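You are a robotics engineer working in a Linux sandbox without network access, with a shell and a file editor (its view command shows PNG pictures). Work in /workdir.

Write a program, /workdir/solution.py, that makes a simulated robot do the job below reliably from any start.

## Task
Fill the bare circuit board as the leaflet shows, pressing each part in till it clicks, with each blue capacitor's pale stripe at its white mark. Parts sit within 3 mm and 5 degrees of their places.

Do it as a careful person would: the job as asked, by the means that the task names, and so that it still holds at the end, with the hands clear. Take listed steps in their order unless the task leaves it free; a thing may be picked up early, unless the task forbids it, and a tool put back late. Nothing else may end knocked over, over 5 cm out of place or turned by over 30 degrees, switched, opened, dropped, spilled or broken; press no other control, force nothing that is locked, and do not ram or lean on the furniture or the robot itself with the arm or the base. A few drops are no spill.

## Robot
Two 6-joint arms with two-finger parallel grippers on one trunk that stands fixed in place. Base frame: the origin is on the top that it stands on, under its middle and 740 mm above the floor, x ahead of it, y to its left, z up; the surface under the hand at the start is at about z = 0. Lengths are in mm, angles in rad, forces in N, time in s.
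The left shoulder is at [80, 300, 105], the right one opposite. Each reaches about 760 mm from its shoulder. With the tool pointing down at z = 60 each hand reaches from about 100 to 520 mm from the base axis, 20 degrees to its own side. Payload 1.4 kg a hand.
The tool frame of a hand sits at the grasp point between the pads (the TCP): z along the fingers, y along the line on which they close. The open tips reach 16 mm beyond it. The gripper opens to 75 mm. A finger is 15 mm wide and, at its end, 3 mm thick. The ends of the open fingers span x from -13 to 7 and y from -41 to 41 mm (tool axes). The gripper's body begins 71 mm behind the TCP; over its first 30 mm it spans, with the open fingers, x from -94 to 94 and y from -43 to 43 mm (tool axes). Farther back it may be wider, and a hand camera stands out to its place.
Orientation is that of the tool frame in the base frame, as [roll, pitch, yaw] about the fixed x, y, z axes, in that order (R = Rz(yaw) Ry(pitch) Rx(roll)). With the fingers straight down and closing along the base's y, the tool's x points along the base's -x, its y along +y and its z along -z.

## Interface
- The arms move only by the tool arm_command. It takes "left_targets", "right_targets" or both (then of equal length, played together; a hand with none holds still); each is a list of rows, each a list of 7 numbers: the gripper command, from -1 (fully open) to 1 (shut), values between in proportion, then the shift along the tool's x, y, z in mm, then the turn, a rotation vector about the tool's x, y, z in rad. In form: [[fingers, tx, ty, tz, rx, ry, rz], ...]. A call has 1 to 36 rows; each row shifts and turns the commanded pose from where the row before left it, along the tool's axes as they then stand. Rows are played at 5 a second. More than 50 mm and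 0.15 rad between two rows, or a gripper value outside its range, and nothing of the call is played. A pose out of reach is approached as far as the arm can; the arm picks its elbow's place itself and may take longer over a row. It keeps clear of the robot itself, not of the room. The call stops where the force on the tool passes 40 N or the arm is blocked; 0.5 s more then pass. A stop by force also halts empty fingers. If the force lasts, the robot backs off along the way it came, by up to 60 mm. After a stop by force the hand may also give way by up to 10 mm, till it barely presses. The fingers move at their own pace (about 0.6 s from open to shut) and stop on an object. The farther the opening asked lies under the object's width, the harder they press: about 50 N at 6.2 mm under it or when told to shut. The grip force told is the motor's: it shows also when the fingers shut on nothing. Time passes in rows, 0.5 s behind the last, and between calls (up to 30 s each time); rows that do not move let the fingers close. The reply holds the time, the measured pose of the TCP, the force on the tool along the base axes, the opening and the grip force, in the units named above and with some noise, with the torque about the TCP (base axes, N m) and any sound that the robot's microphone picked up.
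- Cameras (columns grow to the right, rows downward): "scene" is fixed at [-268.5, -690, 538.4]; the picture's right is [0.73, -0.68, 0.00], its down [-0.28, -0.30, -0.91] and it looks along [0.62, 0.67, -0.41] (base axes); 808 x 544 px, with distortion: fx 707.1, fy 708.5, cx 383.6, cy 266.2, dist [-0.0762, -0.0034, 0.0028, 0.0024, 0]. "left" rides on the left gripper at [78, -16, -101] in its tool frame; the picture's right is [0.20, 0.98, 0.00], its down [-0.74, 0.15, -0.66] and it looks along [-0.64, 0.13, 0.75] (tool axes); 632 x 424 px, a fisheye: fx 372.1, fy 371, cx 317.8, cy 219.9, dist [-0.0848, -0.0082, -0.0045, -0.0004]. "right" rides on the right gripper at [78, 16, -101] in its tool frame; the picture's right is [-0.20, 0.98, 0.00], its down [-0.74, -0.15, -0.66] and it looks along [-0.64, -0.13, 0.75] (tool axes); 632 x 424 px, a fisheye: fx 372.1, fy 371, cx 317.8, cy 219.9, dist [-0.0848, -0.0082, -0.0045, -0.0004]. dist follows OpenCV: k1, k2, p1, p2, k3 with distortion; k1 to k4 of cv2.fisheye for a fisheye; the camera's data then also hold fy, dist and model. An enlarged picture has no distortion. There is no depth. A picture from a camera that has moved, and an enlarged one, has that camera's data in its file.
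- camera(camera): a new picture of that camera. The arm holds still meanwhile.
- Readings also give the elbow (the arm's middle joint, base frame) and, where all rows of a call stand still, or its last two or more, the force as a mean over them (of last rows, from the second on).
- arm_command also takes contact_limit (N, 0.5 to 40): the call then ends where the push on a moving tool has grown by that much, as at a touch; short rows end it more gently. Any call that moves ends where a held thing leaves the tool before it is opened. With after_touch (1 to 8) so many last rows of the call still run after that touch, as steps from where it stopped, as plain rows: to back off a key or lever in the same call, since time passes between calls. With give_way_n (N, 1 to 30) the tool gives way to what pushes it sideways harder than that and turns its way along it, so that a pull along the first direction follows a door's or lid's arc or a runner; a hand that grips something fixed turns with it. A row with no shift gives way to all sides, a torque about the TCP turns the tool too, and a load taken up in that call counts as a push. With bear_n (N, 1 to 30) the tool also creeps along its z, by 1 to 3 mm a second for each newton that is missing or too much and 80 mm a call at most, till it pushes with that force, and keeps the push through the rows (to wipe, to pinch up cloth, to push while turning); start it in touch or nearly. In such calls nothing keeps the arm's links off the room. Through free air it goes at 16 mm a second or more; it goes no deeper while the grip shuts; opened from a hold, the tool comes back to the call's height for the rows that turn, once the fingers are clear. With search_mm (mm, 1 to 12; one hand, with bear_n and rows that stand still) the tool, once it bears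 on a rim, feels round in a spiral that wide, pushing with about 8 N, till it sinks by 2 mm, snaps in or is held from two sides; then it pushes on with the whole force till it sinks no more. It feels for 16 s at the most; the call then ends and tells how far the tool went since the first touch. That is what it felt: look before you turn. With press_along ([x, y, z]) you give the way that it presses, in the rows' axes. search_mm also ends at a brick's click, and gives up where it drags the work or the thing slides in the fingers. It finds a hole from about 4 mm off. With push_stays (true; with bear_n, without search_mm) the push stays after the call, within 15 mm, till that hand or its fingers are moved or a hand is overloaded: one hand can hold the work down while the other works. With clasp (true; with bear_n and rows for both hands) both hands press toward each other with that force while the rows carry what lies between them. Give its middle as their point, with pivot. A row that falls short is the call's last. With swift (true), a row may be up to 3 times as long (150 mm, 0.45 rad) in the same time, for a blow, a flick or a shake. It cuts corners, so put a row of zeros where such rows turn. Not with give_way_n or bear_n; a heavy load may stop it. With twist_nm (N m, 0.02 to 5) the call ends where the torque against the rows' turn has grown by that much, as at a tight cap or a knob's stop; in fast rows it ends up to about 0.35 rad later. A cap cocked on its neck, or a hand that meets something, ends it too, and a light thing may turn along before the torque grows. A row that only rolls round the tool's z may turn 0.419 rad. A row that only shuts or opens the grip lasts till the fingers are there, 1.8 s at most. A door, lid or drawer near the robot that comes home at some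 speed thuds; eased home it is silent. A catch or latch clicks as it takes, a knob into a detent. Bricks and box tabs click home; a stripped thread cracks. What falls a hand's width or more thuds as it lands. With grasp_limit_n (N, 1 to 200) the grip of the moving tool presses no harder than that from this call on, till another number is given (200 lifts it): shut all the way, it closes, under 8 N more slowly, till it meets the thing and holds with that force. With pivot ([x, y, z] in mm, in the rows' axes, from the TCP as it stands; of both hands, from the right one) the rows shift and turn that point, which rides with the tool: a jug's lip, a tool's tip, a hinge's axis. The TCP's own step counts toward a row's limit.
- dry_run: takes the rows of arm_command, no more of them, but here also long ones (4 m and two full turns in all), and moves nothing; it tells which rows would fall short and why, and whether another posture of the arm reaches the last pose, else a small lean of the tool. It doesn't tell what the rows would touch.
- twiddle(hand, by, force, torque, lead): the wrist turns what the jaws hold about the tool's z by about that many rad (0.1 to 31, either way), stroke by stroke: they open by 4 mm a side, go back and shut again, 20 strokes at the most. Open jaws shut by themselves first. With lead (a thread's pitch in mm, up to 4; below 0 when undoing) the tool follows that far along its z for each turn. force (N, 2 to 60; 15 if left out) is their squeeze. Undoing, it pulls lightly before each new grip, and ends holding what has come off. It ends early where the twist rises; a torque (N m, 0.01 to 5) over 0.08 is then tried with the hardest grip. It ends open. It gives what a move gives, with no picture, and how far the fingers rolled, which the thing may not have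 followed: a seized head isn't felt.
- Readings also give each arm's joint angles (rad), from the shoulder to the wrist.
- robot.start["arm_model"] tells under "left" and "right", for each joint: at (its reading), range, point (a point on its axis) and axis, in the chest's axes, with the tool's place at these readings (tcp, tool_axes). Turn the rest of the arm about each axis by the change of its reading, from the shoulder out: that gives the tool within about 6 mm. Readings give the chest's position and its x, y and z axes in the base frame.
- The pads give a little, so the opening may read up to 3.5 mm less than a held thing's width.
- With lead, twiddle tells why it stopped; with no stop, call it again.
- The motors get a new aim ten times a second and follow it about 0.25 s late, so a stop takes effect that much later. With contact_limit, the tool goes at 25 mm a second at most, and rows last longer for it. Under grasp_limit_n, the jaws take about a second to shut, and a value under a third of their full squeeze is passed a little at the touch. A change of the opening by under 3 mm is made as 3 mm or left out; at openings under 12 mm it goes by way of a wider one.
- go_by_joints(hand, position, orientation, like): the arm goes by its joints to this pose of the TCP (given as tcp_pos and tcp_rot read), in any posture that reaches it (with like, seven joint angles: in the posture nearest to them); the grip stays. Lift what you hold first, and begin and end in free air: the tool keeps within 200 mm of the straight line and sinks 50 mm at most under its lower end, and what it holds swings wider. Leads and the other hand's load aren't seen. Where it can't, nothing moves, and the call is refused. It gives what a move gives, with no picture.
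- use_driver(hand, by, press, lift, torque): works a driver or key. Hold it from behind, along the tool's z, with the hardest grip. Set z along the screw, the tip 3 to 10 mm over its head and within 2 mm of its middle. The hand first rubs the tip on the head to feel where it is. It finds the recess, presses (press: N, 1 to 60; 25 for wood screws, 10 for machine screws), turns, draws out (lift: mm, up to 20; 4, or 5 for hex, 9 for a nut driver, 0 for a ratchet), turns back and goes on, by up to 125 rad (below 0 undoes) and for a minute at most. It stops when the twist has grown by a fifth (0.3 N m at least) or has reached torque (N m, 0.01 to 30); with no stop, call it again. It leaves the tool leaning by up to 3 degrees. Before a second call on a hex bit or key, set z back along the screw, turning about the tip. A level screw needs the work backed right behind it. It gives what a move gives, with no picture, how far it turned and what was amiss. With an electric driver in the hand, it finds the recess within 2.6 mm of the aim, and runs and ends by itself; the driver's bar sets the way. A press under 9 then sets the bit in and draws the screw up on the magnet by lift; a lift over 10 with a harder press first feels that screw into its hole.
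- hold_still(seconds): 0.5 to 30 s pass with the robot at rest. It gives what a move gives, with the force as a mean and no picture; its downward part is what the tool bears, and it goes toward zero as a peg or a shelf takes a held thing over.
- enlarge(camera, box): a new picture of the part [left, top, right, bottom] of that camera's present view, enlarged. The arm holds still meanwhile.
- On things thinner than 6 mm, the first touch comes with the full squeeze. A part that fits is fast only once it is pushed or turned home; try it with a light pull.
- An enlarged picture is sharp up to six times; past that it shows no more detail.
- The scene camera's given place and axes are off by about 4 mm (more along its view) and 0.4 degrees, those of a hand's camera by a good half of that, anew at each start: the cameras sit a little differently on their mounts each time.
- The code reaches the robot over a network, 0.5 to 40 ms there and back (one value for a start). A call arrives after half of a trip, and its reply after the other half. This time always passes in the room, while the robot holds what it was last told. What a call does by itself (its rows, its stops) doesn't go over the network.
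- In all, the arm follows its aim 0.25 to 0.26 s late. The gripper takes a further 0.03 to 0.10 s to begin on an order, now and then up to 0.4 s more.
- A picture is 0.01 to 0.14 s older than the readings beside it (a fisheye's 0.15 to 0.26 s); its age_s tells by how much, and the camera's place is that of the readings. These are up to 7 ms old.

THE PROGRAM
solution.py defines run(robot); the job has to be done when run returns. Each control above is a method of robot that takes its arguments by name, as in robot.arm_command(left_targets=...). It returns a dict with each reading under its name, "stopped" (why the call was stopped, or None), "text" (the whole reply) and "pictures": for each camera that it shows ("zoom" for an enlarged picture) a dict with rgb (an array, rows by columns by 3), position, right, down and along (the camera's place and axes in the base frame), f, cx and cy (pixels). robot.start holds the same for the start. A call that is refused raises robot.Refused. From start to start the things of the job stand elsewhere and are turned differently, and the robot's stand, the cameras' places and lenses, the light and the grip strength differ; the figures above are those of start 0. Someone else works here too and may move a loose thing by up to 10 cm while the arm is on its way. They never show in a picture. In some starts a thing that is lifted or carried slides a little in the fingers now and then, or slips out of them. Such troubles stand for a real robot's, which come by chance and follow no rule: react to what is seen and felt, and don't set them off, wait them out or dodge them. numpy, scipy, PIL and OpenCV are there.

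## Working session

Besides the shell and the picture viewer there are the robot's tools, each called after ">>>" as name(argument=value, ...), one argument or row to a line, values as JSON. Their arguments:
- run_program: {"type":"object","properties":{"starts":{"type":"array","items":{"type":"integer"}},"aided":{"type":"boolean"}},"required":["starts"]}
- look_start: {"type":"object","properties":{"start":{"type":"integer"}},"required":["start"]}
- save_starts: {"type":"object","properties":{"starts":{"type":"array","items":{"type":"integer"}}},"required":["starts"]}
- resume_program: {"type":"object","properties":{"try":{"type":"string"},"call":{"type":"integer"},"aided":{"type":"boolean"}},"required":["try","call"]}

Start 0 reads:
time_s: 0.0
left_tcp_pos: [395.8, 296.9, 110.2]
left_tcp_rot: [-3.138, -0.019, -3.14]
left_contact_force: [-0.7, -0.5, 0.2]
left_ft_torque: [-0.04, -0.02, 0.0]
left_width: 75.1
left_finger_force: 0.0
left_joint angles: [0.007, 0.438, 0.0, 1.349, 1.372, 1.567, 0.009]
left_elbow: [192.0, 299.1, 344.1]
right_tcp_pos: [397.9, -296.0, 120.5]
right_tcp_rot: [3.134, -0.023, -3.14]
right_contact_force: [-1.2, 0.5, -0.9]
right_ft_torque: [-0.02, -0.04, 0.01]
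right_width: 75.1
right_finger_force: 0.1
right_joint angles: [0.007, 0.454, 0.0, 1.288, 1.422, 1.564, 0.005]
right_elbow: [196.0, -299.1, 341.9]
chest position: [-0.1, 0.0, 105.1]
chest axes: [[1.0, 0.0, 0.0], [0.0, 1.0, 0.0], [0.0, 0.0, 1.0]]
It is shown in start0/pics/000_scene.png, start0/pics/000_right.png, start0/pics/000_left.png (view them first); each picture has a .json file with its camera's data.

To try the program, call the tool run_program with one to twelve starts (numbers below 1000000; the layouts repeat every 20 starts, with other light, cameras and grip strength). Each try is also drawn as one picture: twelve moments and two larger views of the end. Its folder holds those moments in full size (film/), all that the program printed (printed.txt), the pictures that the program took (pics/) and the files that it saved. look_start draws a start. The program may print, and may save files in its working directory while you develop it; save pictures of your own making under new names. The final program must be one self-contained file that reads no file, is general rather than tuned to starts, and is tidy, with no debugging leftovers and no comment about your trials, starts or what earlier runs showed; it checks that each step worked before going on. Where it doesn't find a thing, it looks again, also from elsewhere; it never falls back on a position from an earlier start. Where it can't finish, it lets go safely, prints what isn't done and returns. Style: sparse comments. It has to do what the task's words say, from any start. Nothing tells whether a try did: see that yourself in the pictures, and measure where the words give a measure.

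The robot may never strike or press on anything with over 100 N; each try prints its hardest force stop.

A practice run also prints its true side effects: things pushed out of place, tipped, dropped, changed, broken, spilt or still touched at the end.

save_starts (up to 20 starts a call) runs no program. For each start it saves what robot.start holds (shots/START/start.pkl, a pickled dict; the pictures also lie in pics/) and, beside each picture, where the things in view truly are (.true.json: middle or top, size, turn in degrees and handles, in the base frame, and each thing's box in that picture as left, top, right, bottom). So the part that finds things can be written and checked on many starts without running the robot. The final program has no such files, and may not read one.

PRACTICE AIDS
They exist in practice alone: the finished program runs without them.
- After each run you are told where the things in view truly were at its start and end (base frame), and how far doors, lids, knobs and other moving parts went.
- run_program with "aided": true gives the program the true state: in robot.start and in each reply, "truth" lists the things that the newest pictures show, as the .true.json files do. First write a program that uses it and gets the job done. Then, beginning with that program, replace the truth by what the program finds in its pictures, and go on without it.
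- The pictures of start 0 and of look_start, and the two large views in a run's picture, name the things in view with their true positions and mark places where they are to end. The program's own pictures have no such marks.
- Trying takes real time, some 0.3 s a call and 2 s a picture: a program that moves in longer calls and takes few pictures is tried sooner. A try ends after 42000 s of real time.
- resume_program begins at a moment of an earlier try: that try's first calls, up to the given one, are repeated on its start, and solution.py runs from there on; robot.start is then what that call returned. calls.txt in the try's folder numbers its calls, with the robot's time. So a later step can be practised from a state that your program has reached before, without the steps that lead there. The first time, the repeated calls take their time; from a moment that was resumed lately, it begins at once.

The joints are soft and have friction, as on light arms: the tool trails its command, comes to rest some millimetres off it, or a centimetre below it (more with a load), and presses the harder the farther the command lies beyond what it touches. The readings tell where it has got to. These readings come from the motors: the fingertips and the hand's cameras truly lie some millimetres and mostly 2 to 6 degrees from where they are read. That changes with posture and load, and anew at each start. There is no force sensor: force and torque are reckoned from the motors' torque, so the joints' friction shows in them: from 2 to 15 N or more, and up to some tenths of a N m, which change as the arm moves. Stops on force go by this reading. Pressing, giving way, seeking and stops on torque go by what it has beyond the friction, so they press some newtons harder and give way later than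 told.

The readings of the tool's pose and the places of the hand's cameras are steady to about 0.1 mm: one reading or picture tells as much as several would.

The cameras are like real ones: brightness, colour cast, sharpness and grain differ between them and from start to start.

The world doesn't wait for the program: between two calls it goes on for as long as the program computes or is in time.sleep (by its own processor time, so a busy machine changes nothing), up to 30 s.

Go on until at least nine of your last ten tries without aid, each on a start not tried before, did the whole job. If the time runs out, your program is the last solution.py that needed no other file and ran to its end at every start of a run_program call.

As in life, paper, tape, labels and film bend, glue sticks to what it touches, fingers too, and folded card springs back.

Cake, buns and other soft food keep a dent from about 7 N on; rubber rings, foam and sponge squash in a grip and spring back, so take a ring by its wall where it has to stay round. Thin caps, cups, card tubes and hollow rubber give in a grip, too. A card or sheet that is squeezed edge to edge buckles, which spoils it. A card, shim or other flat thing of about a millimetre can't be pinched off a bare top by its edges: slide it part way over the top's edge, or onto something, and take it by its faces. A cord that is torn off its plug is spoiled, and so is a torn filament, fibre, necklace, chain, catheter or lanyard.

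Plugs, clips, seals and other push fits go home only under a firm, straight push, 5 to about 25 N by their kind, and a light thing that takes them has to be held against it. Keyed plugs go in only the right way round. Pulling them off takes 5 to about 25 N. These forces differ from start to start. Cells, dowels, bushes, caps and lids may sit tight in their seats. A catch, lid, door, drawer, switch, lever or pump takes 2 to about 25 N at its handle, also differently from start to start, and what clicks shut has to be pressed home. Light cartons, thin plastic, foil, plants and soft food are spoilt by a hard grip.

```bash
cd /workdir; ls -laR . | head -50; cat start0/pics/*.json; nproc; python3 -V; python3 -c "import cv2, numpy, scipy; print(cv2.__version__, numpy.__version__, scipy.__version__)"
```

```text
.:
total 16
drwxr-xr-x  4 agent agent 4096 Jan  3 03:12 .
drwxr-xr-x 22 root  root  4096 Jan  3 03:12 ..
drwxr-xr-x  2 agent agent 4096 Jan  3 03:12 pics
drwxr-xr-x  3 agent agent 4096 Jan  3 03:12 start0

./pics:
total 8
drwxr-xr-x 2 agent agent 4096 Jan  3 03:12 .
drwxr-xr-x 4 agent agent 4096 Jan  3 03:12 ..

./start0:
total 12
drwxr-xr-x 3 agent agent 4096 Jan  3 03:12 .
drwxr-xr-x 4 agent agent 4096 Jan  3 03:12 ..
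drwxr-xr-x 2 agent agent 4096 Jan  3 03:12 pics

./start0/pics:
total 1200
drwxr-xr-x 2 agent agent   4096 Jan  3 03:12 .
drwxr-xr-x 3 agent agent   4096 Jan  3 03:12 ..
-rw-r--r-- 1 agent agent    272 Jan  1  1970 000_left.json
-rw-r--r-- 1 agent agent 285504 Jan  1  1970 000_left.png
-rw-r--r-- 1 agent agent    276 Jan  1  1970 000_right.json
-rw-r--r-- 1 agent agent 363561 Jan  1  1970 000_right.png
-rw-r--r-- 1 agent agent    276 Jan  1  1970 000_scene.json
-rw-r--r-- 1 agent agent 556619 Jan  1  1970 000_scene.png
{"position": [319.4, 280.4, 212.1], "right": [-0.2049, 0.9788, 0.0005], "down": [0.7506, 0.1568, 0.642], "along": [0.6282, 0.1319, -0.7668], "f": 372.1, "cx": 317.8, "cy": 219.9, "fy": 371.0, "dist": [-0.0848, -0.0082, -0.0045, -0.0004], "model": "fisheye", "age_s": 0.23}{"position": [321.9, -280.6, 222.6], "right": [0.2003, 0.9797, 0.0015], "down": [0.7536, -0.1551, 0.6388], "along": [0.6261, -0.1268, -0.7694], "f": 372.1, "cx": 317.8, "cy": 219.9, "fy": 371.0, "dist": [-0.0848, -0.0082, -0.0045, -0.0004], "model": "fisheye", "age_s": 0.199}{"position": [-268.5, -690.0, 538.4], "right": [0.7313, -0.6821, 0.0], "down": [-0.2763, -0.2962, -0.9143], "along": [0.6236, 0.6686, -0.4051], "f": 707.1, "cx": 383.6, "cy": 266.2, "fy": 708.5, "dist": [-0.0762, -0.0034, 0.0028, 0.0024, 0], "model": "radial", "age_s": 0.117}2
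Python 3.13.15
4.12.0 2.3.5 1.16.1
```

View /workdir/start0/pics/000_scene.png

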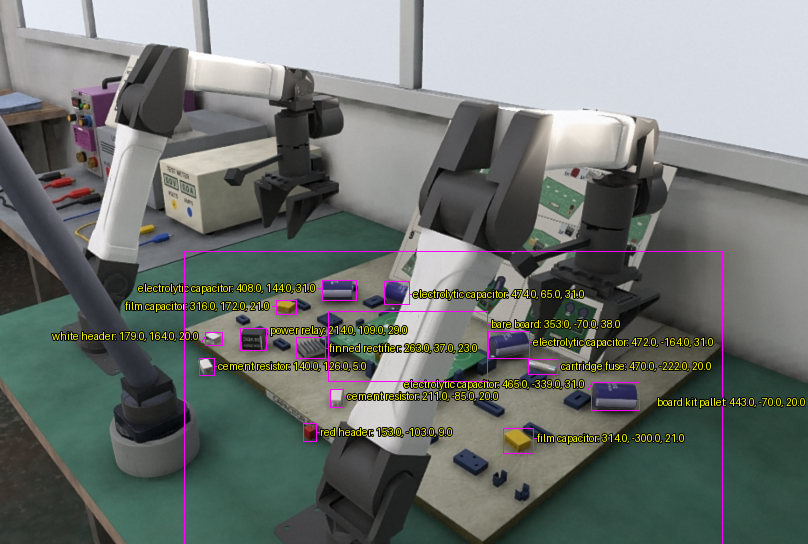

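View /workdir/start0/pics/000_right.png

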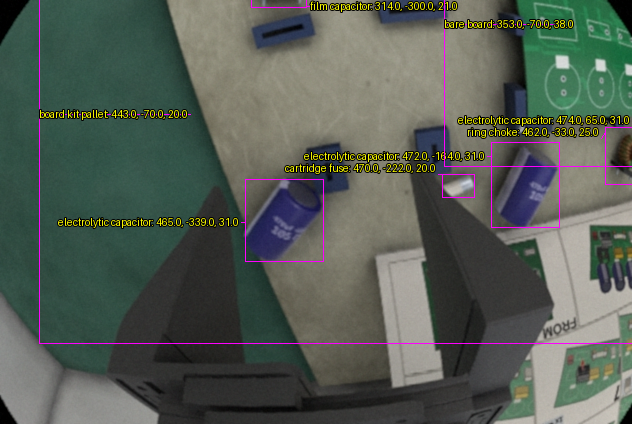

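View /workdir/start0/pics/000_left.png

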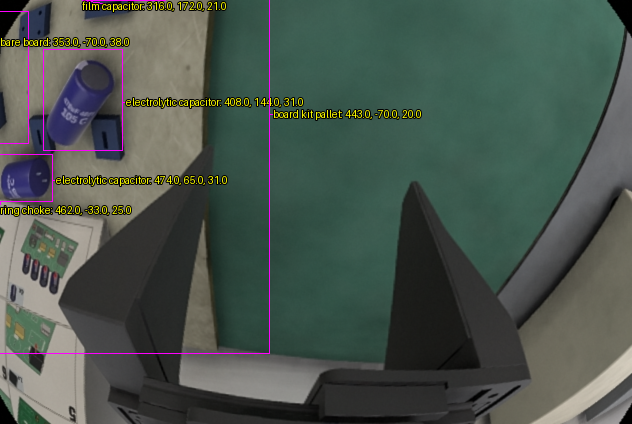

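>>> save_starts(
  starts=[0,1,2,3,4,5,6,7,8,9,10,11,12,13,14,15,16,17,18,19],
)

```text
shots/0: start.pkl, pics/000_scene.true.json, pics/000_right.true.json, pics/000_left.true.json
shots/1: start.pkl, pics/000_scene.true.json, pics/000_right.true.json, pics/000_left.true.json
shots/2: start.pkl, pics/000_scene.true.json, pics/000_right.true.json, pics/000_left.true.json
shots/3: start.pkl, pics/000_scene.true.json, pics/000_right.true.json, pics/000_left.true.json
shots/4: start.pkl, pics/000_scene.true.json, pics/000_right.true.json, pics/000_left.true.json
shots/5: start.pkl, pics/000_scene.true.json, pics/000_right.true.json, pics/000_left.true.json
shots/6: start.pkl, pics/000_scene.true.json, pics/000_right.true.json, pics/000_left.true.json
shots/7: start.pkl, pics/000_scene.true.json, pics/000_right.true.json, pics/000_left.true.json
shots/8: start.pkl, pics/000_scene.true.json, pics/000_right.true.json, pics/000_left.true.json
shots/9: start.pkl, pics/000_scene.true.json, pics/000_right.true.json, pics/000_left.true.json
shots/10: start.pkl, pics/000_scene.true.json, pics/000_right.true.json, pics/000_left.true.json
shots/11: start.pkl, pics/000_scene.true.json, pics/000_right.true.json, pics/000_left.true.json
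shots/12: start.pkl, pics/000_scene.true.json, pics/000_right.true.json, pics/000_left.true.json
shots/13: start.pkl, pics/000_scene.true.json, pics/000_right.true.json, pics/000_left.true.json
shots/14: start.pkl, pics/000_scene.true.json, pics/000_right.true.json, pics/000_left.true.json
shots/15: start.pkl, pics/000_scene.true.json, pics/000_right.true.json, pics/000_left.true.json
shots/16: start.pkl, pics/000_scene.true.json, pics/000_right.true.json, pics/000_left.true.json
shots/17: start.pkl, pics/000_scene.true.json, pics/000_right.true.json, pics/000_left.true.json
shots/18: start.pkl, pics/000_scene.true.json, pics/000_right.true.json, pics/000_left.true.json
shots/19: start.pkl, pics/000_scene.true.json, pics/000_right.true.json, pics/000_left.true.json
```

```bash
cd /workdir; ls -R shots/0; cat shots/0/pics/000_scene.true.json; echo; python3 -c "
import pickle,pprint
d=pickle.load(open('shots/0/start.pkl','rb'))
for k,v in d.items():
    if k=='pictures':
        for c,p in v.items(): print(c,{a:(b if a!='rgb' else b.shape) for a,b in p.items()})
    else: print(k, v)
"
```

```text
shots/0:
pics
start.pkl

shots/0/pics:
000_left.json
000_left.png
000_left.true.json
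000_right.json
000_right.png
000_right.true.json
000_scene.json
000_scene.png
000_scene.true.json
{"time_s": 0.0, "things": [{"name": "cartridge fuse", "centre": [470.0, -222.0, 20.0], "size": [38.0, 10.0, 10.0], "yaw": 106.0, "tilt": 0, "foot_top_z": [15.0, 25.0], "box": [528, 359, 557, 374]}, {"name": "white header", "centre": [179.0, 164.0, 20.0], "size": [20.0, 10.0, 18.0], "yaw": -83.0, "tilt": 90, "foot_top_z": [15.0, 25.0], "box": [205, 332, 222, 345]}, {"name": "red header", "centre": [153.0, -103.0, 9.0], "size": [12.0, 10.0, 18.0], "yaw": -90.0, "tilt": 180, "foot_top_z": [0.0, 19.0], "box": [303, 423, 316, 441]}, {"name": "film capacitor", "centre": [316.0, 172.0, 21.0], "size": [26.0, 11.0, 26.0], "yaw": 111.0, "tilt": 90, "foot_top_z": [15.0, 26.0], "box": [276, 300, 296, 314]}, {"name": "film capacitor", "centre": [314.0, -300.0, 21.0], "size": [26.0, 11.0, 26.0], "yaw": -101.0, "tilt": 90, "foot_top_z": [15.0, 26.0], "box": [503, 428, 533, 453]}, {"name": "power relay", "centre": [214.0, 109.0, 29.0], "size": [32.0, 27.0, 26.0], "yaw": 132.0, "tilt": 90, "foot_top_z": [15.0, 42.0], "box": [240, 328, 266, 350]}, {"name": "cement resistor", "centre": [211.0, -85.0, 20.0], "size": [14.0, 10.0, 30.0], "yaw": 135.0, "tilt": 90, "foot_top_z": [15.0, 25.0], "box": [330, 389, 343, 407]}, {"name": "cement resistor", "centre": [140.0, 126.0, 5.0], "size": [14.0, 10.0, 30.0], "yaw": 166.0, "tilt": 90, "foot_top_z": [0.0, 10.0], "box": [199, 358, 214, 375]}, {"name": "finned rectifier", "centre": [263.0, 37.0, 23.0], "size": [30.0, 15.0, 38.0], "yaw": -13.0, "tilt": 90, "foot_top_z": [15.0, 30.0], "box": [296, 337, 325, 358]}, {"name": "ring choke", "centre": [462.0, -33.0, 25.0], "size": [34.0, 22.0, 41.0], "yaw": -112.0, "tilt": 97, "foot_top_z": [11.0, 38.0]}, {"name":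 "electrolytic capacitor", "centre": [408.0, 144.0, 31.0], "size": [32.0, 32.0, 56.0], "yaw": 47.0, "tilt": 90, "foot_top_z": [14.0, 48.0], "box": [322, 280, 356, 300]}, {"name": "electrolytic capacitor", "centre": [474.0, 65.0, 31.0], "size": [32.0, 32.0, 56.0], "yaw": 9.0, "tilt": 90, "foot_top_z": [11.0, 51.0], "box": [384, 281, 409, 304]}, {"name": "electrolytic capacitor", "centre": [472.0, -164.0, 31.0], "size": [32.0, 32.0, 56.0], "yaw": -116.0, "tilt": 90, "foot_top_z": [15.0, 48.0], "box": [488, 331, 529, 358]}, {"name": "electrolytic capacitor", "centre": [465.0, -339.0, 31.0], "size": [32.0, 32.0, 56.0], "yaw": -137.0, "tilt": 90, "foot_top_z": [14.0, 48.0], "box": [591, 382, 639, 410]}, {"name": "bare board", "centre": [353.0, -70.0, 38.0], "size": [190.0, 130.0, 14.0], "yaw": -90.0, "tilt": 0, "foot_top_z": [31.0, 45.0], "box": [328, 311, 487, 381]}, {"name": "board kit pallet", "centre": [443.0, -70.0, 20.0], "size": [600.0, 560.0, 39.0], "yaw": -90.0, "tilt": 0, "foot_top_z": [0.0, 39.0], "box": [184, 251, 722, 549]}]}
stopped None
text time_s: 0.0
left_tcp_pos: [395.8, 296.9, 110.2]
left_tcp_rot: [-3.138, -0.019, -3.14]
left_contact_force: [-0.7, -0.5, 0.2]
left_ft_torque: [-0.04, -0.02, 0.0]
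left_width: 75.1
left_finger_force: 0.0
left_joint angles: [0.007, 0.438, 0.0, 1.349, 1.372, 1.567, 0.009]
left_elbow: [192.0, 299.1, 344.1]
right_tcp_pos: [397.9, -296.0, 120.5]
right_tcp_rot: [3.134, -0.023, -3.14]
right_contact_force: [-1.2, 0.5, -0.9]
right_ft_torque: [-0.02, -0.04, 0.01]
right_width: 75.1
right_finger_force: 0.1
right_joint angles: [0.007, 0.454, 0.0, 1.288, 1.422, 1.564, 0.005]
right_elbow: [196.0, -299.1, 341.9]
chest position: [-0.1, 0.0, 105.1]
chest axes: [[1.0, 0.0, 0.0], [0.0, 1.0, 0.0], [0.0, 0.0, 1.0]]
time_s 0.0
left_tcp_pos [395.8, 296.9, 110.2]
left_tcp_rot [-3.138, -0.019, -3.14]
left_contact_force [-0.7, -0.5, 0.2]
left_ft_torque [-0.04, -0.02, 0.0]
left_width 75.1
left_finger_force 0.0
left_joint angles [0.007, 0.438, 0.0, 1.349, 1.372, 1.567, 0.009]
left_elbow [192.0, 299.1, 344.1]
right_tcp_pos [397.9, -296.0, 120.5]
right_tcp_rot [3.134, -0.023, -3.14]
right_contact_force [-1.2, 0.5, -0.9]
right_ft_torque [-0.02, -0.04, 0.01]
right_width 75.1
right_finger_force 0.1
right_joint angles [0.007, 0.454, 0.0, 1.288, 1.422, 1.564, 0.005]
right_elbow [196.0, -299.1, 341.9]
chest position [-0.1, 0.0, 105.1]
chest axes [[1.0, 0.0, 0.0], [0.0, 1.0, 0.0], [0.0, 0.0, 1.0]]
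scene {'position': array([-268.5, -690. ,  538.4]), 'right': array([ 0.7313, -0.6821,  0.    ]), 'down': array([-0.2763, -0.2962, -0.9143]), 'along': array([ 0.6236,  0.6686, -0.4051]), 'f': 707.1, 'cx': 383.6, 'cy': 266.2, 'fy': 708.5, 'dist': array([-0.0762, -0.0034,  0.0028,  0.0024,  0.    ]), 'model': 'radial', 'age_s': 0.117, 'rgb': (544, 808, 3)}
right {'position': array([ 321.9, -280.6,  222.6]), 'right': array([0.2003, 0.9797, 0.0015]), 'down': array([ 0.7536, -0.1551,  0.6388]), 'along': array([ 0.6261, -0.1268, -0.7694]), 'f': 372.1, 'cx': 317.8, 'cy': 219.9, 'fy': 371.0, 'dist': array([-0.0848, -0.0082, -0.0045, -0.0004]), 'model': 'fisheye', 'age_s': 0.199, 'rgb': (424, 632, 3)}
left {'position': array([319.4, 280.4, 212.1]), 'right': array([-2.049e-01,  9.788e-01,  5.000e-04]), 'down': array([0.7506, 0.1568, 0.642 ]), 'along': array([ 0.6282,  0.1319, -0.7668]), 'f': 372.1, 'cx': 317.8, 'cy': 219.9, 'fy': 371.0, 'dist': array([-0.0848, -0.0082, -0.0045, -0.0004]), 'model': 'fisheye', 'age_s': 0.23, 'rgb': (424, 632, 3)}
arm_model {'left': {'at': [0.00698, 0.43843, 0.0, 1.35001, 1.37235, 1.56731, 0.00785], 'range': [[-2.58309, 3.01942], [-1.53589, 2.05949], [0.0, 0.0], [0.03491, 3.05433], [-1.53589, 1.53589], [0.03491, 3.10669], [-2.05949, 2.05949]], 'point': [[60.0, 300.0, -40.9], [80.0, 299.8, 0.0], [80.0, 299.8, 0.0], [192.1, 299.0, 239.1], [444.2, 297.3, 244.8], [482.3, 297.0, 170.0], [442.1, 297.2, 135.5]], 'axis': [[0.0, 0.0, -1.0], [0.007, 1.0, 0.0], [0.0, 0.0, 0.0], [0.007, 1.0, 0.0], [0.007, 1.0, 0.0], [0.9998, -0.007, -0.0192], [0.0192, 0.0033, 0.9998]], 'slides': [False, False, False, False, False, False, False], 'tcp': [395.6, 296.7, 5.3], 'tool_axes': [[-0.9998, -0.0009, 0.0192], [-0.001, 1.0, -0.0033], [-0.0192, -0.0033, -0.9998]]}, 'right': {'at':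 [0.00768, 0.45361, 0.0, 1.28805, 1.42279, 1.56434, 0.00593], 'range': [[-2.58309, 3.01942], [-1.53589, 2.05949], [0.0, 0.0], [0.03491, 3.05433], [-1.53589, 1.53589], [0.03491, 3.10669], [-2.05949, 2.05949]], 'point': [[60.0, -300.0, -40.9], [80.0, -299.8, 0.0], [80.0, -299.8, 0.0], [195.7, -298.9, 237.3], [447.3, -297.0, 254.8], [485.1, -296.8, 180.0], [444.8, -296.9, 145.6]], 'axis': [[0.0, 0.0, 1.0], [-0.0076, 1.0, 0.0], [0.0, 0.0, 0.0], [-0.0076, 1.0, 0.0], [-0.0076, 1.0, 0.0], [-0.9997, -0.0076, 0.0228], [-0.0229, 0.0062, -0.9997]], 'slides': [False, False, False, False, False, False, False], 'tcp': [397.8, -296.1, 15.6], 'tool_axes': [[-0.9997, -0.0017, 0.0229], [-0.0015, 1.0, 0.0063], [-0.0229, 0.0062, -0.9997]]}}
```

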